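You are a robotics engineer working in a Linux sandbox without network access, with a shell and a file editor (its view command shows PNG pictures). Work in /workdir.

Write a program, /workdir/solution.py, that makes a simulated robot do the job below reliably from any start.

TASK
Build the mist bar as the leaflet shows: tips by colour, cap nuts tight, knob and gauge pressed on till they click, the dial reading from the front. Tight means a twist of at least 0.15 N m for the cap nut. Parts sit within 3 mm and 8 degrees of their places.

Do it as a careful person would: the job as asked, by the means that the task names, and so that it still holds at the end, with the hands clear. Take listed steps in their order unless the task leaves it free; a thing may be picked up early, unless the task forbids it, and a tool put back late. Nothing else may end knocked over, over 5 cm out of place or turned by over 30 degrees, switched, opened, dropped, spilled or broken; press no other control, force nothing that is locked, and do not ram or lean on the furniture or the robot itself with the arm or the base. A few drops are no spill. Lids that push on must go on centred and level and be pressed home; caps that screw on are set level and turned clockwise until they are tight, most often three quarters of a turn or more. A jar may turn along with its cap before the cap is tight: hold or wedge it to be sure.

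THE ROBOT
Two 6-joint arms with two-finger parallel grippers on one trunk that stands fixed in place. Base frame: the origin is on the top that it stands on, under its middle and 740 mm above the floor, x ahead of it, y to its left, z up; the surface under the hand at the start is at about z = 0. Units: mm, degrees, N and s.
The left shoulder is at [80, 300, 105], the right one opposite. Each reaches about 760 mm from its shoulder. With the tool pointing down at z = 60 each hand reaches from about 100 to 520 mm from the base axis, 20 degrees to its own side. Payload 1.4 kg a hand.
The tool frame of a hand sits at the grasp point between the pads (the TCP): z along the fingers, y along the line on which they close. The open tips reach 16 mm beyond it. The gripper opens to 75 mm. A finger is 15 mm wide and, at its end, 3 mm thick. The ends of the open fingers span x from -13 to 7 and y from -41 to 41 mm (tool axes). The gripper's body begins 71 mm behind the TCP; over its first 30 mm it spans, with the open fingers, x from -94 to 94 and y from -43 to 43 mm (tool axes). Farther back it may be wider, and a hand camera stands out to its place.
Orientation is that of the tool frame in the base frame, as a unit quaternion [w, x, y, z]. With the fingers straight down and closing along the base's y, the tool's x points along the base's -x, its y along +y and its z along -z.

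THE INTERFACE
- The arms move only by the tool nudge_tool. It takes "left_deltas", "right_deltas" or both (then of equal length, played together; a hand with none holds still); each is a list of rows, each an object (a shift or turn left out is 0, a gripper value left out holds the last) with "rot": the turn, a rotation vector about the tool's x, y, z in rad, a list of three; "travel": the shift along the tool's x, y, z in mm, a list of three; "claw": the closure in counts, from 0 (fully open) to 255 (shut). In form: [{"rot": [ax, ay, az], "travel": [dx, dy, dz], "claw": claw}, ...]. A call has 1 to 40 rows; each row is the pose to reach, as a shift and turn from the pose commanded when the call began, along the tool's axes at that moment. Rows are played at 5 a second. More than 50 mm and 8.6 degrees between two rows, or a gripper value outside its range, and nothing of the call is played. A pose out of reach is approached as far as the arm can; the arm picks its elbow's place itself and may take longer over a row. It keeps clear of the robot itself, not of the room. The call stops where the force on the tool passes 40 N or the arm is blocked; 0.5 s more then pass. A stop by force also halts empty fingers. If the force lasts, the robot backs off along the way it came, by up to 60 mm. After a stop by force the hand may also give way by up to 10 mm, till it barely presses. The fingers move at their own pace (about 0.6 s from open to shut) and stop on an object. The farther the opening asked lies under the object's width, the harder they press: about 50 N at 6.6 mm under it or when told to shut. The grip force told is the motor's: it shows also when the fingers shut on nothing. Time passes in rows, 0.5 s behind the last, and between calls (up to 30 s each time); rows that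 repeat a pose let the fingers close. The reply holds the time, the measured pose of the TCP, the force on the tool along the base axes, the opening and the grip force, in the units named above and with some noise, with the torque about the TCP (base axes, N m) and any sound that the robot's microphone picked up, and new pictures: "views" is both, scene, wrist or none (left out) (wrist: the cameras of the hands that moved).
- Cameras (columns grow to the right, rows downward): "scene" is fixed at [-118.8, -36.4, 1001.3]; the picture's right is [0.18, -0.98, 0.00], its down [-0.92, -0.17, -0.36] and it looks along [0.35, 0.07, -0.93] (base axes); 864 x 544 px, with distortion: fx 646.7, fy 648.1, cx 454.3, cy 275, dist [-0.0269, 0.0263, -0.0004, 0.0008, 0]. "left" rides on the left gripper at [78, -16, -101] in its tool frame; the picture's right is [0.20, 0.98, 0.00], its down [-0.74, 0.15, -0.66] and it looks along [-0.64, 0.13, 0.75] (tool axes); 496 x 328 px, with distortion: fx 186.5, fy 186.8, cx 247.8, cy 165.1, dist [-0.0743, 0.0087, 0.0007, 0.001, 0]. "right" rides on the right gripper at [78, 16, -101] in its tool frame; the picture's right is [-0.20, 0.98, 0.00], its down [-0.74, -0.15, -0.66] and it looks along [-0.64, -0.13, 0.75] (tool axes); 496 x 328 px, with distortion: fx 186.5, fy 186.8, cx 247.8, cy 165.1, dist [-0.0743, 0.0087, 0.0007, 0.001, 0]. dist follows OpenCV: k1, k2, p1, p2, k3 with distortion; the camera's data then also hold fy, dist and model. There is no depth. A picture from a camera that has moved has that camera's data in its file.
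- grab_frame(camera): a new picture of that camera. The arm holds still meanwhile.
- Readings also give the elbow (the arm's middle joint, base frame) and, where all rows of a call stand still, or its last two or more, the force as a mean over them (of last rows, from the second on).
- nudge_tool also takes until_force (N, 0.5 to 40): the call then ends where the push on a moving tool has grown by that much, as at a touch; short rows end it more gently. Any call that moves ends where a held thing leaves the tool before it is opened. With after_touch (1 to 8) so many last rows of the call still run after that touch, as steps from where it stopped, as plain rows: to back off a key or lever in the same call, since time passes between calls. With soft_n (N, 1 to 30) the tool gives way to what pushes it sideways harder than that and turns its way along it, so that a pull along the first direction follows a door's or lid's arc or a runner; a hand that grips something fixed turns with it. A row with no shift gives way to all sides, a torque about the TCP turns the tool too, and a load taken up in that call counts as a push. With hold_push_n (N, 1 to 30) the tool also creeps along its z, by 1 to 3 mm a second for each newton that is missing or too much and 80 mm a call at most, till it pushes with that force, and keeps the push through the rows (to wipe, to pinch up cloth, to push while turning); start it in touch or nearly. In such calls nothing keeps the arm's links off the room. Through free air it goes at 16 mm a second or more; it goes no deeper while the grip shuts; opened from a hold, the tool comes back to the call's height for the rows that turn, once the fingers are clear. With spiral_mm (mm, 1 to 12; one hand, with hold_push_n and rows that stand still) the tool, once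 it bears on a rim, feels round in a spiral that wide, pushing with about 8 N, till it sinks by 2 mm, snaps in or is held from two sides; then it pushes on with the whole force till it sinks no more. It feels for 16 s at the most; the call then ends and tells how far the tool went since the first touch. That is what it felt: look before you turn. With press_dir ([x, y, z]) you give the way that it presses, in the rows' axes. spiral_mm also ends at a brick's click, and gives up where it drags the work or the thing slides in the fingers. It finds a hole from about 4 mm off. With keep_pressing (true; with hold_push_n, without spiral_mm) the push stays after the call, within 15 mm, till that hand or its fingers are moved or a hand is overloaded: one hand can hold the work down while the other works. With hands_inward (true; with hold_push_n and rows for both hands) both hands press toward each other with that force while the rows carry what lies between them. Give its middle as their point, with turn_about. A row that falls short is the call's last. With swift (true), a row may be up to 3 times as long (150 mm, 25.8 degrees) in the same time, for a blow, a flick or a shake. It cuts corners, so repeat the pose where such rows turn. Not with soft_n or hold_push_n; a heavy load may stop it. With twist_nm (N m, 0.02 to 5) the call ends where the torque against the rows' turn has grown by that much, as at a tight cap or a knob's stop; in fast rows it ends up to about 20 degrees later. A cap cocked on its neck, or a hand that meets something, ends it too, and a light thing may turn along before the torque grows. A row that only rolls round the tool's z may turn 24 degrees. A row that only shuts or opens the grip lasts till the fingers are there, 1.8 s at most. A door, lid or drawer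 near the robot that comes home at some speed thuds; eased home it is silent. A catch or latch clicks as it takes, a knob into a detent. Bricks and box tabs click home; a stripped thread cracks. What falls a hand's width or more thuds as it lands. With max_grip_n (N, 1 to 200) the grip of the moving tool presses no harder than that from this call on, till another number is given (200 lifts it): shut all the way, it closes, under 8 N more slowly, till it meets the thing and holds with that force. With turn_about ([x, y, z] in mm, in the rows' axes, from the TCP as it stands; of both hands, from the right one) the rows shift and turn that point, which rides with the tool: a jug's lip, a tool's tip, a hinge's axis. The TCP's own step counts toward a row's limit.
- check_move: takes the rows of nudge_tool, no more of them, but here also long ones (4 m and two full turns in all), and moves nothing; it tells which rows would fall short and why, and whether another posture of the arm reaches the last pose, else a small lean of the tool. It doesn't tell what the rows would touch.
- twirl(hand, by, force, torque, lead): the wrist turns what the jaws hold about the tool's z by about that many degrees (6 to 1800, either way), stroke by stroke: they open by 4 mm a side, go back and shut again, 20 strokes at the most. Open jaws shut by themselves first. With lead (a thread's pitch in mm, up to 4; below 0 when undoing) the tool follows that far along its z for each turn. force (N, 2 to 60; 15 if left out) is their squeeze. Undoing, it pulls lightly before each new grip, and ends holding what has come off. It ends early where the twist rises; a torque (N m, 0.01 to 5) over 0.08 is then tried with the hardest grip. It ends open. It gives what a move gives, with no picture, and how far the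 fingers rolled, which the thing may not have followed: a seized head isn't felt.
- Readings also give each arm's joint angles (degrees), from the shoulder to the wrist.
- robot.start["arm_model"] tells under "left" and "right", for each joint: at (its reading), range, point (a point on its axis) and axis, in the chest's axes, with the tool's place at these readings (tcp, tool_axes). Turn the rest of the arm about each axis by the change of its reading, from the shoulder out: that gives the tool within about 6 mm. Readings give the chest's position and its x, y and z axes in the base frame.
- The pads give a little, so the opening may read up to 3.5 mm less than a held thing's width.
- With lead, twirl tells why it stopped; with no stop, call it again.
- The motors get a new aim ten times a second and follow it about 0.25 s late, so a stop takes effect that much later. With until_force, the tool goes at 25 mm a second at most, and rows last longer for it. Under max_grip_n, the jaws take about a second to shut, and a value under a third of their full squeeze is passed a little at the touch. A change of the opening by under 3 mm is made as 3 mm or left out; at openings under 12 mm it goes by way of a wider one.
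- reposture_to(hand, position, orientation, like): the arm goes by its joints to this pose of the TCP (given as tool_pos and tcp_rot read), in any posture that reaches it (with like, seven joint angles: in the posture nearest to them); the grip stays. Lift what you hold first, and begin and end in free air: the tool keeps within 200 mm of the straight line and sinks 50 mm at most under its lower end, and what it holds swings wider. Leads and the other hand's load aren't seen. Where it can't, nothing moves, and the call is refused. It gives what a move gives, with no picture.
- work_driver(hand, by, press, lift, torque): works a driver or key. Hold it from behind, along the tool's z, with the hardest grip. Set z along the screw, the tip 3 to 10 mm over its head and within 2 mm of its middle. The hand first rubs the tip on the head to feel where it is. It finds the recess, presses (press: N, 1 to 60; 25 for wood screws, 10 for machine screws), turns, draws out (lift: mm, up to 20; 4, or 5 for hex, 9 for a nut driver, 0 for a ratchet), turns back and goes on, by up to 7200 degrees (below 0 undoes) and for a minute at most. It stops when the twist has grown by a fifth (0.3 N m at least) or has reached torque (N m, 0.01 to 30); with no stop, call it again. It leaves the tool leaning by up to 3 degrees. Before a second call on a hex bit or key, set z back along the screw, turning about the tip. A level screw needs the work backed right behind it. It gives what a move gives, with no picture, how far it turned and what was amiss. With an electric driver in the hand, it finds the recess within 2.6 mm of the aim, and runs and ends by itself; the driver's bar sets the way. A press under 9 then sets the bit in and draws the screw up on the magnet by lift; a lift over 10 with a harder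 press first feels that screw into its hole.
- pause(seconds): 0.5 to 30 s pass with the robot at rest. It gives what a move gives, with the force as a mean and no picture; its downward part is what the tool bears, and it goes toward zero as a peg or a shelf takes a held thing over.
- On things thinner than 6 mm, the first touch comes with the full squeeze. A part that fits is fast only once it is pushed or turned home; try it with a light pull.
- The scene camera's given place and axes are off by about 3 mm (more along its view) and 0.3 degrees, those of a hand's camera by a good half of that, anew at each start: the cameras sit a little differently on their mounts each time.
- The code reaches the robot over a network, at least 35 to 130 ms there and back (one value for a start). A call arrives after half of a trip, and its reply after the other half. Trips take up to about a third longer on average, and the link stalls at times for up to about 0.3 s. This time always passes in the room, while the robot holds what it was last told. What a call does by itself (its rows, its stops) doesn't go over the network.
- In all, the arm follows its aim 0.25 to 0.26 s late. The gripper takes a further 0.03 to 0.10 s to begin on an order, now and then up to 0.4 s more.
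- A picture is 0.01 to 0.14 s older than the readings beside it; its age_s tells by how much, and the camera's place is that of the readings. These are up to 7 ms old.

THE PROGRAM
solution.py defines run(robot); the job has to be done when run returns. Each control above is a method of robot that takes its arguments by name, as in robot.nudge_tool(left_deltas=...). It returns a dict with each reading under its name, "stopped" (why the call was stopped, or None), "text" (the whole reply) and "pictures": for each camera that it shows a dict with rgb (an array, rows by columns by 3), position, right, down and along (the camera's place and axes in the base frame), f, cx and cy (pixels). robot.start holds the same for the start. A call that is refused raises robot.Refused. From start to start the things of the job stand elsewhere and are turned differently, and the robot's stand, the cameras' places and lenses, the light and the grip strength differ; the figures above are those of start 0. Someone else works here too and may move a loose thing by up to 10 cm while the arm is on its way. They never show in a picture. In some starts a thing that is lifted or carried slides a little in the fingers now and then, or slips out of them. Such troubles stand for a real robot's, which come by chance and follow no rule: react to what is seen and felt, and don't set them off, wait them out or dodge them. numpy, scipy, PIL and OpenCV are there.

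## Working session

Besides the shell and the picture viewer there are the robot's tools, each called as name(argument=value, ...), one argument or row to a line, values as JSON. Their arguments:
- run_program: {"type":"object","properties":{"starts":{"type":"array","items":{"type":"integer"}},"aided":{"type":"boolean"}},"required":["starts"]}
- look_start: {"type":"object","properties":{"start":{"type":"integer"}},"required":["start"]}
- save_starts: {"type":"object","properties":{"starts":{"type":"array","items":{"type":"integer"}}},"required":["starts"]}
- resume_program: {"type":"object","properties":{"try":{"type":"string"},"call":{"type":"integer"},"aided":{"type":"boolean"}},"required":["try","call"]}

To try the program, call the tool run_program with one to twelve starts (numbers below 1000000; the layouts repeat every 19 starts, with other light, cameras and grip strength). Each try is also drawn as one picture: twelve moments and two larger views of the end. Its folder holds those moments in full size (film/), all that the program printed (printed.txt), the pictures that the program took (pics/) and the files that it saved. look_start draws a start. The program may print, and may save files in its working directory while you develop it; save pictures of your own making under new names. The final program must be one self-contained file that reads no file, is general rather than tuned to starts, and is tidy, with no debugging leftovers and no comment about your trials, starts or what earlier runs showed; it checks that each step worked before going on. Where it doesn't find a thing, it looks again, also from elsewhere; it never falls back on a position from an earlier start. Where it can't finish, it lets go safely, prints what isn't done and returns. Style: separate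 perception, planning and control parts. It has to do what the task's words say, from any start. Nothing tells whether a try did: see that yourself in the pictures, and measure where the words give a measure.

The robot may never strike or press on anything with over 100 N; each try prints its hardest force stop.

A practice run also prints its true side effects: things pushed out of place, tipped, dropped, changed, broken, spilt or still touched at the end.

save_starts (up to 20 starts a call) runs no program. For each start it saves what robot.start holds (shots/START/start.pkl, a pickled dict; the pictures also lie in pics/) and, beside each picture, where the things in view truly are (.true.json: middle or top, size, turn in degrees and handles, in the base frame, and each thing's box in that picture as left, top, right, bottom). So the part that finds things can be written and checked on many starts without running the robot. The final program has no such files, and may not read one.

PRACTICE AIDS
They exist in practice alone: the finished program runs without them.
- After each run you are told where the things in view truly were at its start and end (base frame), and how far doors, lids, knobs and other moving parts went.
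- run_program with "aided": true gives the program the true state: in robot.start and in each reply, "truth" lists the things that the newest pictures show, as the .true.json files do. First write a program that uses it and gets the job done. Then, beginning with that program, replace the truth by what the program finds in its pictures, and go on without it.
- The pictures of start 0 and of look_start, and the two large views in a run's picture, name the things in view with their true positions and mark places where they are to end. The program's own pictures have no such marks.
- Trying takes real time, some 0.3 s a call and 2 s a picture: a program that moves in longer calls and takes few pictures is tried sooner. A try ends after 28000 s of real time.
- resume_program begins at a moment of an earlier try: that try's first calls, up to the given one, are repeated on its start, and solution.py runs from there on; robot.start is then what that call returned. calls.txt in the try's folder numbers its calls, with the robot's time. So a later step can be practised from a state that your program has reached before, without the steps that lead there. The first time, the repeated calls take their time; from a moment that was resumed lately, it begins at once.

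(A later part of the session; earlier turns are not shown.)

```bash
cd /workdir; cat src/a*; cat src/b*
```

```text
"""Builds the mist bar with a two-armed robot.

The joint readings are some degrees off, so the program first calibrates both
arms against the bar and then steers each grasp and insertion by the hand cameras.

Parts of this file: geometry, models, perception, planning, control, the job.
Lengths are in mm, angles in radians, and poses are 4 x 4 matrices.
"""
import contextlib
import itertools
from dataclasses import dataclass, field
from functools import cached_property, lru_cache
from operator import itemgetter

import cv2
import numpy as np
from scipy import ndimage
from scipy.spatial import ConvexHull
from scipy.spatial.transform import Rotation

# =============================================================================
# Geometry
# =============================================================================

X_AXIS, Y_AXIS, Z_AXIS = np.eye(3)
rad, deg, norm = np.radians, np.degrees, np.linalg.norm


def unit(v):
    return v / np.maximum(norm(v, axis=-1, keepdims=True), 1e-12)


def wrap(angle):
    return (angle + np.pi) % (2 * np.pi) - np.pi


def turn(vector):
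    """Rotation matrix of a rotation vector."""
    return cv2.Rodrigues(np.asarray(vector, float))[0]


def turn_vector(matrix):
    return Rotation.from_matrix(matrix).as_rotvec()


def turn_onto(a, b):
    """The smallest rotation that takes the unit vector a to the unit vector b."""
    axis = np.cross(a, b)
    if norm(axis) < 1e-9:
        return np.eye(3) if a @ b > 0 else turn(np.pi * unit(np.cross(a, np.roll(a, 1) + 0.1)))
    return turn(unit(axis) * angle_between(a, b))


def angle_between(a, b):
    return np.arctan2(norm(np.cross(a, b)), a @ b)


def heading_of(v):
    return np.arctan2(v[..., 1], v[..., 0])


def squared_up(rows):
    """The rotation whose axes are nearest to three rounded unit vectors."""
    return Rotation.from_matrix(np.array(rows, float).T).as_matrix()


def pose(position=(0, 0, 0), rotation=None):
    result = np.eye(4)
    result[:3, 3] = position
    if rotation is not None:
        result[:3, :3] = rotation
    return result


def flat_pose(x, y, yaw, z=0.0):
    return pose((x, y, z), turn(yaw * Z_AXIS))


def inverse(frame):
    return pose(-frame[:3, 3] @ frame[:3, :3], frame[:3, :3].T)


def apply(frame, points):
    return np.asarray(points, float) @ frame[:3, :3].T + frame[:3, 3]


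def shifted(frames, shift):
    result = np.array(frames)
    result[..., :3, 3] += shift
    return result


def raised(frames, height):
    return shifted(frames, height * Z_AXIS)


def moved(frame, step):
    """The frame shifted by step[:3] and turned about its own origin by step[3:]."""
    return pose(frame[:3, 3] + step[:3], turn(step[3:]) @ frame[:3, :3])


def step_between(start, end):
    """The step for which moved(start, step) is end."""
    return np.r_[end[:3, 3] - start[:3, 3], turn_vector(end[:3, :3] @ start[:3, :3].T)]


def flat_distance(a, b):
    return norm(np.asarray(a)[..., :2] - np.asarray(b)[..., :2], axis=-1)


def points_along(start, end, gap):
    """Points about `gap` apart between two ends, and their common direction."""
    count = max(1, int(round(norm(end - start) / gap)))
    share = (np.arange(count)[:, None] + 0.5) / count
    return start + share * (end - start), np.tile(unit(end - start), (count, 1))


def jacobian(function, x, delta=1e-4):
    value = function(x)
    return value, np.stack([(function(x + e) - value) / delta for e in delta * np.eye(len(x))], -1)


class Turned:
    """A solid of revolution about z.

    Each row of the profile is a radius, a height and the material of the band
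    that leads there from the row before.
    """

    def __init__(self, *rows):
        self.profile = np.array([row[:2] for row in rows], float)
        self.materials = [row[2] for row in rows[1:]]
        self.radius = self.profile[:, 0].max()
        self.bottom, self.top = self.profile[:, 1].min(), self.profile[:, 1].max()
        self.middle = np.array([0, 0, (self.bottom + self.top) / 2])
        self.bound = np.hypot(self.radius, (self.top - self.bottom) / 2)
        (r0, z0), (r1, z1) = self.profile[:-1].T, self.profile[1:].T
        z1 = np.where(z1 == z0, z0 + 0.01, z1)  # a flat ring counts as a very flat cone
        self.slope = (r1 - r0) / (z1 - z0)
        self.start = r0, z0
        self.span = np.minimum(z0, z1), np.maximum(z0, z1)

    def cast(self, eye, rays):
        """Distance along each unit ray to the surface (inf for a miss), and the band hit."""
        level = self.start[0] + self.slope * (eye[2] - self.start[1])
        rise = self.slope * rays[:, 2:]
        a = (rays[:, :2] ** 2).sum(1, keepdims=True) - rise ** 2
        b = (rays[:, :2] @ eye[:2])[:, None] - level * rise
        with np.errstate(invalid="ignore", divide="ignore"):
            root = np.sqrt(b * b - a * (eye[:2] @ eye[:2] - level ** 2))
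            distance = np.stack([-b - root, -b + root]) / a
            height = eye[2] + distance * rays[:, 2:]
            hit = (distance > 0) & (height >= self.span[0]) & (height <= self.span[1])
        distance = np.where(hit, distance, np.inf).min(0)
        return distance.min(1), distance.argmin(1)

    def edges(self, eye, gap):
        """Points and directions along the rims, and along the silhouette as seen from `eye`."""
        pieces = []
        for r, z in np.unique(self.profile[self.profile[:, 0] > 1], axis=0):
            angle = np.linspace(0, 2 * np.pi, max(8, int(2 * np.pi * r / gap)), endpoint=False)
            ring = np.c_[np.cos(angle), np.sin(angle), 0 * angle]
            pieces.append((r * ring + z * Z_AXIS, np.cross(Z_AXIS, ring)))
        aside = max(norm(eye[:2]), 1e-6)
        for (r0, z0), (r1, z1) in zip(self.profile, self.profile[1:]):
            lean = (r0 + (r1 - r0) * (eye[2] - z0) / (z1 - z0)) / aside if z1 - z0 > 1.5 else 1
            if abs(lean) < 0.95:
                for angle in heading_of(eye) + np.arccos(lean) * np.array([-1, 1]):
                    out = np.array([np.cos(angle), np.sin(angle), 0])
                    pieces.append(points_along(r0 * out + z0 * Z_AXIS, r1 * out + z1 * Z_AXIS,
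                                               gap * norm(eye) / aside))
        return tuple(map(np.vstack, zip(*pieces)))

    def rests(self):
        """The ways in which it can rest on a level surface: its axis' lean and its middle's height."""
        section = np.vstack([self.profile, self.profile * (-1, 1)]) - (0, self.middle[2])
        hull = ConvexHull(section)
        for ends, (out, up, offset) in zip(section[hull.simplices], hull.equations):
            reach = ends @ (-up, out)
            if out > -1e-6 and min(-reach.min(), reach.max()) > 0.22 * -offset:
                yield abs(np.arctan2(out, -up)), -offset

    def distance(self, points):
        """Signed distance from the enclosing cylinder."""
        beside = norm(points[..., :2], axis=-1) - self.radius
        beyond = np.abs(points[..., 2] - self.middle[2]) - (self.top - self.bottom) / 2
        return np.maximum(beside, beyond)


class Convex:
    """The convex hull of some corners."""

    def __init__(self, corners):
        self.corners = np.array(corners, float)
        self.hull = ConvexHull(self.corners)
        self.planes = np.unique(self.hull.equations.round(6), axis=0)
        self.middle = self.corners.mean(0)
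        self.bound = norm(self.corners - self.middle, axis=1).max()

    def cast(self, eye, rays):
        slope = rays @ self.planes[:, :3].T
        with np.errstate(invalid="ignore", divide="ignore"):
            distance = -(self.planes[:, :3] @ eye + self.planes[:, 3]) / slope
        enter = np.where(slope < 0, distance, -np.inf).max(1)
        leave = np.where(slope >= 0, distance, np.inf).min(1)
        return np.where((enter < leave) & (enter > 0), enter, np.inf), np.zeros(len(rays), int)

    def edges(self, eye, gap):
        """Points and directions along the silhouette as seen from `eye`."""
        facing = self.hull.equations[:, :3] @ eye + self.hull.equations[:, 3] > 0
        faces, sides = np.nonzero(facing[:, None] & ~facing[self.hull.neighbors])
        pieces = [points_along(*self.corners[np.delete(self.hull.simplices[face], side)], gap)
                  for face, side in zip(faces, sides)]
        return tuple(map(np.vstack, zip(*pieces)))

    def distance(self, points):
        """Signed distance from the nearest face's plane."""
        return (points @ self.planes[:, :3].T + self.planes[:, 3]).max(-1)

    def surface(self, gap):
        """Points that cover the surface, at most about `gap` apart."""
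        points = [self.corners[self.hull.vertices]]
        for triangle in self.corners[self.hull.simplices]:
            count = int(np.ceil(norm(triangle - np.roll(triangle, 1, 0), axis=1).max() / gap))
            weights = [(i, j, count - i - j) for i in range(count + 1) for j in range(count + 1 - i)]
            points.append(np.array(weights) @ triangle / count)
        points = np.vstack(points)
        _, kept = np.unique((points / gap).round(), axis=0, return_index=True)
        return np.vstack([self.corners[self.hull.vertices], points[kept]])


def box(xs, ys, zs):
    return Convex(list(itertools.product(xs, ys, zs)))


def cylinder(radius, height):
    return Turned((0, 0), (radius, 0, None), (radius, height, None), (0, height, None))


def clearances(points, solids, most=30.0):
    """The distance of each point from some solids, each given with its pose; `most` if it is farther."""
    flat = points.reshape(-1, 3)
    least, low, high = np.full(len(flat), most), flat.min(0), flat.max(0)
    for solid, frame in solids:
        middle, reach = apply(frame, solid.middle), solid.bound + most
        if norm(middle - middle.clip(low, high)) < reach:
            near = np.flatnonzero(((flat - middle) ** 2).sum(1) < reach ** 2)
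            least[near] = np.minimum(least[near], solid.distance(apply(inverse(frame), flat[near])))
    return least.reshape(points.shape[:-1])


# =============================================================================
# Models of the parts, the fixtures and the robot
# =============================================================================

@dataclass(frozen=True)
class Grip:
    """How the fingers take a part."""
    height: float   # of the place where the pads take it, from its foot
    depth: float    # how far the fingertips reach beyond that place
    width: float
    force: float


@dataclass(frozen=True)
class Fit:
    """The heights of a part's foot on its way onto the bar."""
    entry: float    # where it stands on a rim if it is off centre
    release: float  # where the hand lets go
    seat: float


@dataclass(frozen=True, eq=False)
class Kind:
    """A kind of part. Its frame has z along its axis, from its foot up."""
    name: str
    count: int
    colour: str     # the material by which it is found
    grip: Grip
    fit: Fit
    shape: Turned


TIP_COLOURS = ("red", "yellow", "blue")
TIPS = {colour: Kind(colour + " tip", 1, colour, Grip(10, 3, 11.5, 25), Fit(62, 57, 57), Turned(
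    (0, 12), (3.6, 12, colour), (3.6, 0, colour), (8.4, 0, colour), (8.4, 2.5, colour), (5.6, 2.5, colour),
    (5.6, 14, colour), (3.7, 17.8, colour), (0, 17.8, colour))) for colour in TIP_COLOURS}
STRAINER = Kind("strainer", 3, "green", Grip(24.5, 5, 17, 25), Fit(48, 33, 26), Turned(
    (0, 0), (4.3, 0, "steel"), (5.8, 1.6, "steel"), (5.8, 21.2, "steel"), (8.3, 21.2, "green"), (8.3, 26.6, "green"),
    (3.4, 26.6, "green"), (3.3, 34.8, "green"), (0, 34.8, "green")))
SEAL = Kind("seal", 3, "black", Grip(2, 1.8, 17, 14), Fit(62, 54, 53), Turned(
    (3.7, 0), (8.5, 0, "black"), (8.5, 3.7, "black"), (3.7, 3.7, "black"), (3.7, 0, "black")))
NUT = Kind("cap nut", 3, "black", Grip(18, 5, 32, 30), Fit(48, 41, 37.5), Turned(
    (11.5, 0), (15.7, 0, "black"), (15.7, 24.7, "black"), (6, 24.7, "black"), (6, 22, "black"), (11.5, 22, "black"),
    (11.5, 0, "black")))
SPOOL = Kind("spool", 1, "brass", Grip(21, 5, 14, 30), Fit(48, 35, 22), Turned(
    (0, 0.5), (6.7, 0.5, "brass"), (6.9, 5.7, "brass"), (6.9, 7.7, "black"), (6.9, 17.8, "brass"), (6.9, 19.8, "black"),
    (6.9, 26, "brass"), (3, 26, "brass"), (3, 38, "brass"), (0, 38, "brass")))
KNOB = Kind("knob", 1, "orange", Grip(11, 6, 34, 45), Fit(60, 48, 48), Turned(
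    (0, 0), (16.5, 0, "orange"), (16.5, 15.5, "orange"), (15, 18, "orange"), (0, 18, "orange")))
GAUGE = Kind("gauge", 1, "white", Grip(30, 8, 40, 45), Fit(48, 34, 34), Turned(
    (0, 0), (5, 0, "brass"), (5, 14, "brass"), (8, 14, "brass"), (8, 22, "brass"), (19.8, 22, "steel"),
    (19.8, 37.5, "steel"), (0, 37.5, "white")))
NEEDLE_ANGLE = rad(133)  # from the top of the dial, which is the gauge's x
KINDS = (GAUGE, KNOB, NUT, STRAINER, *TIPS.values(), SPOOL, SEAL)

# The bar's frame lies on the table under its middle, with x away from the robot.
BAR_TOP, PORT_TOP = 33.0, 47.0
VALVE_PORT, NOZZLE_PORTS, GAUGE_PORT = 0, (1, 2, 3), 4
PORT_PLACES = np.array([(7, y, PORT_TOP) for y in (125, 60, 0, -60, -125)])
PORT_SHAPES = [Turned(foot, (*shoulder, "brass"), (bore, 0, "brass"), (bore, -30, "brass")) for foot, shoulder, bore in (
    ((12.3, -14), (12.3, -0.2), 7.7), *[((11, -12.3), (10.2, 1.5), 6.5)] * 3, ((12.3, -14), (12.3, 0), 5.8))]
PATCH_PLACES = np.array([(-18.5, y, BAR_TOP) for y in (60, 0, -60)])
BAR_BLOCKS = [box((-25, 25), (-160, 160), (0, BAR_TOP)), box((16, 62), (82, 102), (0, 46)),
              box((16, 62), (-102, -82), (0, 46)), box((-9, 9), (160, 195), (0, 25))]


@dataclass(frozen=True)
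class BoardLayout:
    """What a board carries. Its x runs along its length, and its raised strip lies at positive y."""
    holes: list   # the open ones in the strip
    pegs: list    # each a solid with its pose
    seats: list   # each a kind and where its foot is when the board holds it


BOARD_SIZE, STRIP_TOP = (170, 100), 14
BOARD_BLOCKS = [(box((-85, 85), (-50, 50), (0, 4)), pose()), (box((-85, 85), (6, 50), (0, STRIP_TOP)), pose())]
BOARD_LAYOUTS = [
    BoardLayout([(x, 28, STRIP_TOP) for x in (-55, 0, 55)], [(cylinder(3, 17), pose((x, -26, 0))) for x in (-55, 0, 55)],
                [(SEAL, (x, -26, 12)) for x in (-55, 0, 55)]),
    BoardLayout([(-45, 28, STRIP_TOP)], [(cylinder(3, 12), pose((x, -32, 0))) for x in (-55, 0, 55)],
                [(GAUGE, (40, 28, 4))])]

# The leaflet leans back from its lower edge, which runs along its frame's y.
LEAFLET_WIDTH = 420
LEAFLET_BLOCK = Convex([(x, y, z) for y in (-LEAFLET_WIDTH / 2, LEAFLET_WIDTH / 2)
                        for x, z in ((0, 0), (195, 0), (130, 265), (195, 265))])

TABLE_HALF_WIDTH = 600  # the bar is in the table's middle
MAST, ARM_FOOT = cylinder(52, 1000), cylinder(56, 160)

# The gripper, in the tool's frame. A finger's pad lies in the plane y = 0.
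FINGER_REACH = 15.5
FINGERTIP = [(6.6, 0, 14.8), (-4.8, 0, 15), (6.6, 2.7, 14.8), (-4.8, 2.7, 15),
             (6.6, 0, -12), (-27, 0, -12), (6.8, 7.3, -12), (-12, 7.3, -12)]
FINGER_SHANK = FINGERTIP[4:] + [(7, 0, -62), (-76, 0, -62), (7, 28, -62), (-76, 14, -62)]
FINGERS = {side: [Convex(np.array(corners) * (1, side, 1)) for corners in (FINGERTIP, FINGER_SHANK)]
           for side in (-1, 1)}
GRIPPER_BLOCKS = [box((-94, 8), (-45, 45), (-145, -69)), box((-100, 12), (-55, 55), (-260, -145))]
CAMERA_BLOCK = box((-16, 16), (-16, 16), (-26, 4))  # in the camera's frame


def gripper_solids(opening):
    """The gripper's solids, each with its pose in the tool's frame."""
    fingers = [(piece, pose(side * opening / 2 * Y_AXIS)) for side in FINGERS for piece in FINGERS[side]]
    return fingers + [(block, pose()) for block in GRIPPER_BLOCKS]


class Arm:
    """The joints of one arm, and how its true pose differs from what its motors read.

    `errors` holds the offset of each joint, the TCP's remaining shift in the
    start posture, the shift and turn of the camera on its mount, and how much
    more than usual the big joints and the wrist sag under the arm's weight.
    """

    OFFSETS, SHIFT, MOUNT, SOFTNESS = slice(0, 6), slice(6, 9), slice(9, 15), slice(15, 17)
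    ERROR_SPREAD = np.r_[rad([0.5, 0.4, 0.4, 3.5, 2.5, 2.0]), [2.5] * 3, [1.7] * 3, [rad(0.17)] * 3, 0.3, 0.3]
    PLAY = rad([0.09, 0.04, 0.04, 0.1, 0.1, 0.07])      # what no calibration takes out
    LINK_MASSES = np.array([0, 1.5, 1.0, 0.5, 0.4, 0.9])  # kg
    GIVE = rad([0, 0.05, 0.06, 0.47, 0.75, 0])           # per N m, unseen by the motors
    STIFFNESS = np.array([80, 80, 80, 10, 10, 10])       # N m per radian between a motor and its aim

    def __init__(self, model, chest, mount):
        real = [i for i, axis in enumerate(model["axis"]) if norm(axis) > 0.5]
        self.real = real
        self.home = rad(model["at"])[real]
        self.limits = rad(model["range"])[real].T
        self.points = apply(chest, model["point"])[real]
        self.axes = unit(np.array(model["axis"])[real] @ chest[:3, :3].T)
        self.home_tool = chest @ pose(model["tcp"], squared_up(model["tool_axes"]))
        self.twists = np.zeros((6, 4, 4))
        self.twists[:, :3, :3] = np.cross(np.eye(3), self.axes[:, None])
        self.twists[:, :3, 3] = np.cross(self.points, self.axes)
        self.base = self.points[0] * (1, 1, 0)
        self.nominal_mount = mount
        self.errors = np.zeros(len(self.ERROR_SPREAD))

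    def chain(self, joints):
        """The tool's pose as read, and a point and the direction of each joint's axis."""
        angle = (joints - self.home)[..., None, None]
        steps = np.eye(4) + np.sin(angle) * self.twists + (1 - np.cos(angle)) * (self.twists @ self.twists)
        frames = np.stack(list(itertools.accumulate(np.moveaxis(steps, -3, 0), np.matmul)), -3)
        points = (frames[..., :3, :3] @ self.points[..., None])[..., 0] + frames[..., :3, 3]
        return frames[..., -1, :, :] @ self.home_tool, points, (frames[..., :3, :3] @ self.axes[..., None])[..., 0]

    def read_tool(self, joints):
        return self.chain(joints)[0]

    def true_joints(self, joints, errors):
        tool, points, axes = self.chain(joints)
        hand = points[..., 5:, :] + 40 * tool[..., None, :3, 2]
        centres = np.concatenate([(points[..., :-1, :] + points[..., 1:, :]) / 2, hand], -2)
        moments = np.cumsum((self.LINK_MASSES[:, None] * centres)[..., ::-1, :], -2)[..., ::-1, :]
        levers = moments - np.cumsum(self.LINK_MASSES[::-1])[::-1, None] * points
        torques = (np.cross(levers, -9.81e-3 * Z_AXIS) * axes).sum(-1)
        return joints + errors[self.OFFSETS] + torques * self.GIVE * (1 + np.repeat(errors[self.SOFTNESS], 3))

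    def drift(self, errors):
        """The shift that leaves the TCP's reading about right in the start posture."""
        return errors[self.SHIFT] + (self.home_tool - self.read_tool(self.true_joints(self.home, errors)))[:3, 3]

    def tool(self, joints, errors=None):
        """The tool's true pose at these joint readings."""
        errors = self.errors if errors is None else errors
        return shifted(self.read_tool(self.true_joints(joints, errors)), self.drift(errors))

    def mount(self, errors=None):
        """The camera's true pose in the tool's frame."""
        return moved(self.nominal_mount, (self.errors if errors is None else errors)[self.MOUNT])

    def lead_for(self, joints, force, twist=0.0):
        """How far the joints' aim must lead them for the TCP to exert a force (N) and an upward twist (N m)."""
        tool, points, axes = self.chain(self.true_joints(joints, self.errors))
        return (np.cross(axes, tool[:3, 3] - points) @ force / 1000 + twist * axes[:, 2]) / self.STIFFNESS

    def usable_limits(self):
        """Readings between which both the controller and the true joints allow a joint to go."""
        offsets = self.errors[self.OFFSETS]
        return self.limits[0] - np.minimum(offsets, 0), self.limits[1] - np.maximum(offsets, 0)

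    def posture_for(self, targets):
        """Rough joints for tool poses that point more or less down."""
        azimuth = heading_of(targets[..., :3, 3] - self.base)
        joints = np.broadcast_to(self.home, azimuth.shape + (6,)).copy()
        joints[..., 0] += self.axes[0, 2] * wrap(azimuth - heading_of(self.points[3] - self.base))
        facing = heading_of(np.cross(targets[..., :3, 1], Z_AXIS))
        joints[..., 5] = wrap(facing - azimuth).clip(*self.limits[:, 5])
        return joints

    def solve_read(self, targets, joints, limits, rounds=14):
        """Joints within the limits whose readings come nearest to the targets; position counts most."""
        joints = np.array(joints)
        for _ in range(rounds):
            tool, points, axes = self.chain(joints)
            miss = np.concatenate([(targets - tool)[..., :3, 3], 15 * np.cross(
                tool[..., :3, :3], targets[..., :3, :3], axis=-2).sum(-1)], -1)
            if np.abs(miss).max() < 1e-3:
                break
            moves = np.concatenate([np.cross(axes, tool[..., None, :3, 3] - points), 30 * axes], -1)
            for _ in range(2):
                normal = moves @ np.swapaxes(moves, -1, -2) + np.eye(6)
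                step = np.linalg.solve(normal, moves @ miss[..., None])[..., 0]
                pinned = ((joints <= limits[0]) & (step < 0)) | ((joints >= limits[1]) & (step > 0))
                if not pinned.any():
                    break
                moves = moves * ~pinned[..., None]
            step /= np.maximum(1, np.abs(step).max(-1, keepdims=True) / 0.4)
            joints = (joints + step).clip(*limits)
        return joints

    def solve(self, targets, joints=None):
        """Joint readings at which the tool truly comes nearest to the targets."""
        joints = self.posture_for(targets) if joints is None else joints
        targets, (low, high) = shifted(targets, -self.drift(self.errors)), self.usable_limits()
        for rounds in (14, 3):
            error = self.true_joints(joints, self.errors) - joints
            joints = self.solve_read(targets, joints + error, (low + error, high + error), rounds) - error
        return joints
```

```bash
cd /workdir; cat src/c*; cat src/d*
```

```text
# =============================================================================
# Perception: pictures, colours and outlines
# =============================================================================

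# Colours as log(red / green), log(blue / green) and log brightness, each relative to the table's.
PALETTE = [
    ("table", 0.0, 0.0, 0.0), ("table", 0.0, 0.0, -0.5),
    ("grey", 0.31, 0.21, 0.39), ("grey", 0.31, 0.21, 0.15), ("white", 0.34, 0.15, 0.7),
    ("black", 0.32, 0.19, -0.5), ("black", 0.25, 0.14, -1.2), ("steel", 0.17, 0.09, -0.15),
    ("green", -0.4, -0.36, -0.25), ("orange", 0.9, -0.62, 0.0), ("orange", 0.9, -0.62, -0.7),
    ("red", 1.25, 0.1, -0.35), ("blue", -0.1, 0.75, -0.25), ("yellow", 0.48, -1.15, 0.1),
    ("brass", 0.52, -0.62, -0.1), ("brass", 0.45, -0.7, -0.9), ("brass", 0.15, -0.8, -0.7)]
COLOURS = list(dict.fromkeys(entry[0] for entry in PALETTE))
BRIGHTNESS_WEIGHT = 0.4
# How much a pixel of another colour still speaks for a material.
LOOK_ALIKES = {"yellow": {"brass": 0.7}, "brass": {"yellow": 0.8, "black": 0.3, "steel": 0.2, "orange": 0.4},
               "steel": {"grey": 0.8, "black": 0.6, "white": 0.5, "table": 0.3}, "white": {"grey": 0.3, "steel": 0.2},
               "black": {"steel": 0.3}, "orange": {"brass": 0.4}}


@lru_cache(maxsize=None)
def credit_for(material):
    """For each colour, how well it fits a material, from 0 to 1."""
    return np.array([1.0 if colour == material else LOOK_ALIKES.get(material, {}).get(colour, 0.0)
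                     for colour in COLOURS], "f4")


class Lens:
    """Maps between points in a camera's frame and its pixels."""

    def __init__(self, data):
        self.focal = np.array([data["f"], data["fy"]])
        self.centre = np.array([data["cx"], data["cy"]])
        self.distortion = np.array(data["dist"], float)
        self.height, self.width = data["rgb"].shape[:2]
        matrix = np.array([[data["f"], 0, data["cx"]], [0, data["fy"], data["cy"]], [0, 0, 1]])
        grid = np.mgrid[:self.height, :self.width][::-1].reshape(2, -1).T.astype(float)
        plane = cv2.undistortPoints(grid[:, None], matrix, self.distortion)[:, 0]
        self.rays = unit(np.c_[plane, np.ones(len(plane))]).reshape(self.height, self.width, 3)

    def pixels(self, points):
        depth = np.maximum(points[..., 2], 1e-3)
        x, y = points[..., 0] / depth, points[..., 1] / depth
        k1, k2, p1, p2, k3 = self.distortion
        square = np.minimum(x * x + y * y, 6.0)
        gain = 1 + square * (k1 + square * (k2 + square * k3))
        bent = np.stack([x * gain + 2 * p1 * x * y + p2 * (square + 2 * x * x),
                         y * gain + 2 * p2 * x * y + p1 * (square + 2 * y * y)], -1)
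        return bent.clip(-9, 9) * self.focal + self.centre

    def ray(self, pixel):
        return unit(np.array([ndimage.map_coordinates(self.rays[..., i], np.c_[pixel[::-1]], order=1, mode="nearest")[0]
                              for i in range(3)]))

    def shows(self, pixels, margin=0):
        return ((pixels >= margin) & (pixels <= np.array([self.width, self.height]) - 1 - margin)).all(-1)


class Picture:
    """A hand camera's picture. Its pose follows the arm's newest calibration."""

    def __init__(self, rgb, lens, arm, joints, opening):
        self.rgb, self.lens, self.arm, self.joints, self.opening = rgb, lens, arm, joints, opening
        self.play, self.placed_by = np.zeros(6), None

    @property
    def camera(self):
        if self.placed_by is not self.arm.errors:
            self.placed_by, self.place = self.arm.errors, self.arm.tool(self.joints + self.play) @ self.arm.mount()
        return self.place

    @property
    def tool(self):
        return self.camera @ inverse(self.arm.mount())

    @property
    def eye(self):
        return self.camera[:3, 3]

    def pixels(self, points):
        return self.lens.pixels((np.asarray(points, float) - self.eye) @ self.camera[:3, :3])

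    def ray(self, pixel):
        return self.camera[:3, :3] @ self.lens.ray(pixel)

    def at_height(self, pixel, height):
        """The point at that height which the pixel shows."""
        ray = self.ray(pixel)
        return self.eye + ray * (height - self.eye[2]) / min(ray[2], -0.05)

    def mm_per_pixel(self, point):
        return norm(point - self.eye) / self.lens.focal[0]

    def gripper(self):
        tool = self.tool
        return [(solid, tool @ frame) for solid, frame in gripper_solids(self.opening)]

    @cached_property
    def table_colour(self):
        sample = self.rgb[::3, ::3].reshape(-1, 3).astype("f4")
        greenish = (sample[:, 1] > 1.15 * sample[:, 0]) & (sample[:, 1] > 1.03 * sample[:, 2]) & (sample[:, 1] > 40)
        rough = np.median(sample[greenish], 0) if greenish.sum() > 50 else np.array([80, 112, 92], "f4")
        return rough.astype("f4")

    @cached_property
    def colours(self):
        """The index in COLOURS of each pixel."""
        logs = np.log((cv2.GaussianBlur(self.rgb.astype("f4"), (0, 0), 0.6) + 4) / (self.table_colour + 4))
        features = logs @ np.array([[1, -1, 0], [0, -1, 1], [BRIGHTNESS_WEIGHT / 3] * 3], "f4").T
        samples = np.array([entry[1:] for entry in PALETTE], "f4") * (1, 1, BRIGHTNESS_WEIGHT)
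        nearest = (features @ samples.T - (samples ** 2).sum(1) / 2).argmax(-1)
        return np.array([COLOURS.index(entry[0]) for entry in PALETTE], "u1")[nearest]


@lru_cache(maxsize=12)
def smoothed(picture):
    """The picture at a standard brightness, and the products of its gradients."""
    image = cv2.GaussianBlur(picture.rgb.astype("f4"), (0, 0), 0.6) * (110 / picture.table_colour[1])
    across, down = cv2.Sobel(image, cv2.CV_32F, 1, 0) / 8, cv2.Sobel(image, cv2.CV_32F, 0, 1) / 8
    return image, np.dstack([(across * across).sum(2), (across * down).sum(2), (down * down).sum(2)])


def nearest_hit(eye, rays, solids):
    """Distance along each ray to the first of some solids, each given with its pose."""
    nearest = np.full(len(rays), np.inf)
    for solid, frame in solids:
        towards = apply(frame, solid.middle) - eye
        near = np.flatnonzero(towards @ towards - np.maximum(rays @ towards, 0) ** 2 < solid.bound ** 2)
        if len(near):
            distance, _ = solid.cast(apply(inverse(frame), eye), rays[near] @ frame[:3, :3])
            nearest[near] = np.minimum(nearest[near], distance)
    return nearest


@dataclass
class Outline:
    """The visible edges of a solid at some pose, as a picture should show them."""
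    points: np.ndarray    # in the solid's frame
    pixels: np.ndarray
    normals: np.ndarray
    share: float          # of the edges that nothing else hides


def outline_of(picture, solid, frame, others):
    gap = 1.5 * picture.mm_per_pixel(apply(frame, solid.middle))
    points, tangents = solid.edges(apply(inverse(frame), picture.eye), gap)
    placed = apply(frame, points)
    rays, distances = unit(placed - picture.eye), norm(placed - picture.eye, axis=1)
    pixels = picture.pixels(placed)
    along = unit(picture.pixels(apply(frame, points + 0.01 * tangents)) - pixels)
    own = nearest_hit(picture.eye, rays, [(solid, frame)]) > distances - 1.0
    clear = own & picture.lens.shows(pixels, 5)
    for side in (-1, 1):
        beside = unit(rays + side * 1.2 / picture.lens.focal[0] * picture.camera[:3, 0])
        clear &= nearest_hit(picture.eye, beside, others) > distances - 1.5
    return Outline(points[clear], pixels[clear], along[clear, ::-1] * (1, -1), clear.sum() / max(own.sum(), 1))


def edge_scores(picture, outline, reach):
    """For each whole-pixel shift up to `reach`, how well the picture's edges follow the outline (-1 to 1)."""
    shifts = np.arange(-reach, reach + 1)
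    columns, rows = outline.pixels.round().astype(int).T
    products = smoothed(picture)[1][(rows[:, None, None] + shifts[:, None]).clip(0, picture.lens.height - 1),
                                    (columns[:, None, None] + shifts).clip(0, picture.lens.width - 1)]
    x, y = outline.normals.T
    across = np.einsum("nijk,nk->nij", products, np.c_[x * x, 2 * x * y, y * y].astype("f4"))
    whole = products[..., 0] + products[..., 2]
    return ((2 * across - whole) / (whole + 50)).mean(0)


def edge_offsets(picture, pixels, normals, reach=1.5):
    """How far along its normal the picture's edge lies from each pixel, and how distinct it is (0 to 1)."""
    steps = np.arange(-reach - 1, reach + 1.01, 0.5)
    lines = pixels[:, None] + steps[:, None] * normals[:, None]
    along = 0.6 * normals[:, None, ::-1] * (1, -1)
    profiles = sum(cv2.remap(smoothed(picture)[0], (lines + side * along).astype("f4"), None, cv2.INTER_CUBIC)
                   for side in (-1, 1)) / 2
    slopes = norm(profiles[:, 2:] - profiles[:, :-2], axis=2)
    before, here, after = slopes[:, :-2], slopes[:, 1:-1], slopes[:, 2:]
    merit = np.sqrt(here) * ((here >= before) & (here >= after)) * np.exp(-0.75 * (steps[2:-2] / reach) ** 2)
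    best = np.arange(len(pixels)), merit.argmax(1)
    between = 0.25 * (before - after)[best] / np.minimum((before - 2 * here + after)[best], -1e-6)
    weights = ((here[best] - 4) / 14).clip(0, 1) * (merit[best] > 0)
    return steps[2:-2][best[1]] + between.clip(-0.25, 0.25), weights


def colour_scores(picture, shape, frame, others, reach):
    """For each whole-pixel shift up to `reach`, how well the colours fit a part at that pose (up to 1)."""
    middle = apply(frame, shape.middle)
    size = int(1.5 * shape.bound / picture.mm_per_pixel(middle)) + 4
    column, row = picture.pixels(middle).round().astype(int)
    rows, columns = (np.arange(at - size - reach, at + size + reach + 1).clip(0, count - 1)
                     for at, count in ((row, picture.lens.height), (column, picture.lens.width)))
    inner = np.ix_(rows[reach:len(rows) - reach], columns[reach:len(columns) - reach])
    rays = picture.lens.rays[inner].reshape(-1, 3) @ picture.camera[:3, :3].T
    distance, bands = shape.cast(apply(inverse(frame), picture.eye), rays @ frame[:3, :3])
    square = (2 * size + 1,) * 2
    inside = np.isfinite(distance).reshape(square)
    behind = np.where(np.isfinite(distance), distance - 1.5, norm(middle - picture.eye) + shape.bound)
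    free = (nearest_hit(picture.eye, rays, others) > behind).reshape(square)
    shown, seen = inside & free, picture.colours[np.ix_(rows, columns)]
    scores = np.zeros((2 * reach + 1,) * 2, "f4")
    for material in set(shape.materials):
        mine = (np.array(shape.materials)[bands] == material).reshape(square) & shown
        weights = mine.astype("f4")
        if material != "steel":
            weights -= 0.8 * (ndimage.binary_dilation(mine, iterations=4) & free
                              & ~ndimage.binary_dilation(inside))
        scores += cv2.matchTemplate(credit_for(material)[seen], weights, cv2.TM_CCORR)
    return scores / max(shown.sum(), 1)


@dataclass
class Sighting:
    """Where a picture shows the middle of a solid."""
    picture: Picture
    point: np.ndarray       # where that middle was expected
    pixel: np.ndarray
    precision: np.ndarray   # inverse covariance of the pixel
    edge_score: float
    colour_score: float
    share: float

    @property
    def score(self):
        return self.edge_score + self.colour_score


def sight(picture, solid, frame, others, reach, least_share=0.3):
    """Looks for a solid up to `reach` pixels from where it should be; None if too little of it is in view."""
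    middle = apply(frame, solid.middle)
    if not picture.lens.shows(picture.pixels(middle), 6):
        return None
    outline = outline_of(picture, solid, frame, others)
    if outline.share < least_share or len(outline.pixels) < 10:
        return None
    edges = edge_scores(picture, outline, reach)
    colours = colour_scores(picture, solid, frame, others, reach) if isinstance(solid, Turned) else 0 * edges
    best = np.unravel_index((edges + colours).argmax(), edges.shape)
    shift = np.array(best[::-1], float) - reach
    for _ in range(2):
        offsets, weights = edge_offsets(picture, outline.pixels + shift, outline.normals)
        step = np.zeros(2)
        for _ in range(4):
            trust = weights / (1 + ((offsets - outline.normals @ step) / 0.7) ** 2)
            information = outline.normals.T @ (trust[:, None] * outline.normals) + np.eye(2)
            step = np.linalg.solve(information, outline.normals.T @ (trust * offsets))
        shift += step
    precision = np.linalg.inv(0.5 * np.linalg.inv(information) + 0.12 ** 2 * np.eye(2))
    return Sighting(picture, middle, picture.pixels(middle) + shift, precision,
                    float(edges[best]), float(colours[best]), outline.share)


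def fitted(picture, shape, frame, others, motions):
    """The pose near `frame` whose outline lies on the picture's edges.

    `motions` are the steps that the pose may take, each of about its likely size.
    """
    amounts = np.zeros(len(motions))
    for reach in (2.5, 1.5, 1.5):
        outline = outline_of(picture, shape, moved(frame, amounts @ motions), others)
        if len(outline.pixels) < 10:
            break
        offsets, weights = edge_offsets(picture, outline.pixels, outline.normals, reach)
        _, slopes = jacobian(lambda each: (picture.pixels(apply(moved(frame, each @ motions), outline.points))
                                           * outline.normals).sum(1), amounts)
        step = 0 * amounts
        for _ in range(4):
            trust = weights / (1 + ((offsets - slopes @ step) / 0.7) ** 2)
            step = np.linalg.solve(slopes.T @ (trust[:, None] * slopes) + np.eye(len(step)),
                                   slopes.T @ (trust * offsets) - amounts)
        amounts = amounts + step
    return moved(frame, amounts @ motions)


def pivot(frame, point, axis):
    """The step of a frame that turns it about an axis through a point, by the axis' length."""
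    return np.r_[np.cross(axis, frame[:3, 3] - point), axis]


# =============================================================================
# Perception: finding the bar and calibrating the arms
# =============================================================================

@dataclass(eq=False)
class Fixture:
    """Something on the table that is not to be moved."""
    blocks: list   # solids, each with its pose in the fixture's frame
    pose: np.ndarray
    layout: BoardLayout = None

    def solids(self):
        return [(solid, self.pose @ frame) for solid, frame in self.blocks]


@dataclass(eq=False)
class Mark:
    """A point of a thing (or, with no thing, of the tool) and where a picture shows it."""
    thing: object
    point: np.ndarray
    picture: Picture
    pixel: np.ndarray
    precision: np.ndarray


def adjust(marks, rounds=4):
    """Fits the arms' errors, each picture's joint play and the things' places to the marks."""
    pictures = list(dict.fromkeys(mark.picture for mark in marks))
    arms = list(dict.fromkeys(picture.arm for picture in pictures))
    things = list(dict.fromkeys(mark.thing for mark in marks if mark.thing))
    spreads = [Arm.ERROR_SPREAD] * len(arms) + [Arm.PLAY] * len(pictures) + [np.array([30, 30, 0.2])] * len(things)
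    ends = np.cumsum([len(spread) for spread in spreads])
    slots = {owner: np.arange(end - len(spread), end)
             for owner, spread, end in zip(arms + pictures + things, spreads, ends)}
    for _ in range(rounds):
        normal = np.diag(np.concatenate(spreads) ** -2.0)
        pull = -normal @ np.concatenate([arm.errors for arm in arms] + [picture.play for picture in pictures]
                                        + [np.zeros(3 * len(things))])
        for arm in arms:
            own = [picture for picture in pictures if picture.arm is arm]
            for picture, variants in zip(own, varied_poses(arm, own)):
                for mark in (mark for mark in marks if mark.picture is picture):
                    miss, slopes = mark_slopes(mark, *variants)
                    weight = mark.precision / (1 + miss @ mark.precision @ miss / 9)
                    used = np.concatenate([slots[owner] for owner in (arm, picture, mark.thing) if owner])
                    normal[np.ix_(used, used)] += slopes.T @ weight @ slopes
                    pull[used] += slopes.T @ weight @ miss
        step = np.linalg.solve(normal, pull)
        for arm in arms:
            arm.errors = arm.errors + step[slots[arm]]
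        for picture in pictures:
            picture.play = picture.play + step[slots[picture]]
        for thing in things:
            x, y, yaw = step[slots[thing]]
            thing.pose = moved(thing.pose, np.array([x, y, 0, 0, 0, yaw]))


NUDGE = 1e-4  # the step of numerical derivatives


def varied_poses(arm, pictures):
    """For each picture, the tool's and the mount's poses: as they are, then with each unknown nudged."""
    joints = np.array([picture.joints + picture.play for picture in pictures])
    errors = arm.errors + NUDGE * np.eye(len(arm.errors) + 1, len(arm.errors), -1)
    tools = [arm.tool(joints, each) for each in errors] + [arm.tool(joints + each) for each in NUDGE * np.eye(6)]
    mounts = np.array([arm.mount(each) for each in errors] + [arm.mount()] * 6)
    return [(each, mounts) for each in np.stack(tools, 1)]


def mark_slopes(mark, tools, mounts):
    """How far a mark lies from its predicted pixel, and how that pixel moves with each unknown."""
    cameras, points = mounts, np.tile(mark.point, (len(mounts), 1))
    if mark.thing:
        place = apply(mark.thing.pose, mark.point)
        nudges = NUDGE * np.array([X_AXIS, Y_AXIS, np.cross(Z_AXIS, place - mark.thing.pose[:3, 3])])
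        cameras = np.concatenate([tools @ mounts, [tools[0] @ mounts[0]] * 3])
        points = place + np.vstack([0 * points, nudges])
    pixels = mark.picture.lens.pixels(np.einsum("ni,nij->nj", points - cameras[:, :3, 3], cameras[:, :3, :3]))
    return mark.pixel - pixels[0], (pixels[1:] - pixels[0]).T / NUDGE


def finger_marks(picture):
    """The fingertips, which tell how the camera sits on its mount."""
    marks = []
    for side, (tip, _) in FINGERS.items():
        frame = pose(side * picture.opening / 2 * Y_AXIS)
        other = [(piece, picture.tool @ inverse(frame)) for piece in FINGERS[-side]]
        seen = sight(picture, tip, picture.tool @ frame, other, 8)
        if seen and seen.edge_score > 0.25:
            marks.append(Mark(None, apply(frame, tip.middle), picture, seen.pixel, seen.precision))
    return marks


def stripes_in(picture):
    """Coloured patches of about the size of those on the bar, as (colour, middle, direction)."""
    stripes = []
    for colour in TIP_COLOURS:
        mask = credit_for(colour)[picture.colours] > 0.5
        labels, _ = ndimage.label(mask)
        for number, area in enumerate(ndimage.find_objects(labels), 1):
            rows, columns = np.nonzero(labels[area] == number)
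            rays = picture.lens.rays[rows + area[0].start, columns + area[1].start] @ picture.camera[:3, :3].T
            if len(rows) < 25 or rays[:, 2].max() > -0.3:
                continue
            points = picture.eye + rays * (BAR_TOP - picture.eye[2]) / rays[:, 2:]
            variances, directions = np.linalg.eigh(np.cov(points[:, :2].T))
            width, length = np.sqrt(12 * variances.clip(0))
            if 25 < length < 58 and 5 < width < 0.55 * length:
                stripes.append((colour, points.mean(0), directions[:, 1]))
    return stripes


def patch_row_in(picture):
    """The bar's three patches from left to right as (colour, middle), if the picture shows them all."""
    for row in itertools.combinations(stripes_in(picture), 3):
        row = sorted(row, key=lambda stripe: -stripe[1][1])
        left, middle, right = (stripe[1] for stripe in row)
        if (len({stripe[0] for stripe in row}) == 3 and abs(norm(left - right) - 120) < 22
                and norm((left + right) / 2 - middle) < 9
                and all(abs(stripe[2] @ unit(left - right)[:2]) > 0.9 for stripe in row)):
            return [stripe[:2] for stripe in row]
    return None


def find_bar(pictures):
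    """The bar, the colours of its patches and rough marks for them; None if no picture shows the patches."""
    rows = {picture: row for picture in pictures if (row := patch_row_in(picture))}
    if not rows:
        return None
    orders = [tuple(colour for colour, _ in row) for row in rows.values()]
    colours = max(orders, key=orders.count)
    rows = {picture: row for (picture, row), order in zip(rows.items(), orders) if order == colours}
    places = np.median([[middle for _, middle in row] for row in rows.values()], 0)
    heading = flat_pose(*places[1, :2], heading_of(places[0] - places[2]) - np.pi / 2)
    blocks = [(block, pose()) for block in BAR_BLOCKS] + list(zip(PORT_SHAPES, map(pose, PORT_PLACES)))
    bar = Fixture(blocks, heading @ pose(-PATCH_PLACES[1] * (1, 1, 0)))
    marks = [Mark(bar, place, picture, picture.pixels(middle), np.eye(2) / 1.5 ** 2)
             for picture, row in rows.items() for place, (_, middle) in zip(PATCH_PLACES, row)]
    return bar, colours, marks


def port_marks(picture, bar, reach):
    """The bar's empty ports, as far as the picture shows them."""
    marks = []
    for shape, place in zip(PORT_SHAPES, PORT_PLACES):
        others = picture.gripper() + [(solid, frame) for solid, frame in bar.solids() if solid is not shape]
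        seen = sight(picture, shape, bar.pose @ pose(place), others, reach)
        if seen and seen.share > 0.5 and seen.edge_score > 0.25 and seen.colour_score > 0.4:
            marks.append(Mark(bar, place + shape.middle, picture, seen.pixel, seen.precision))
    return marks
```

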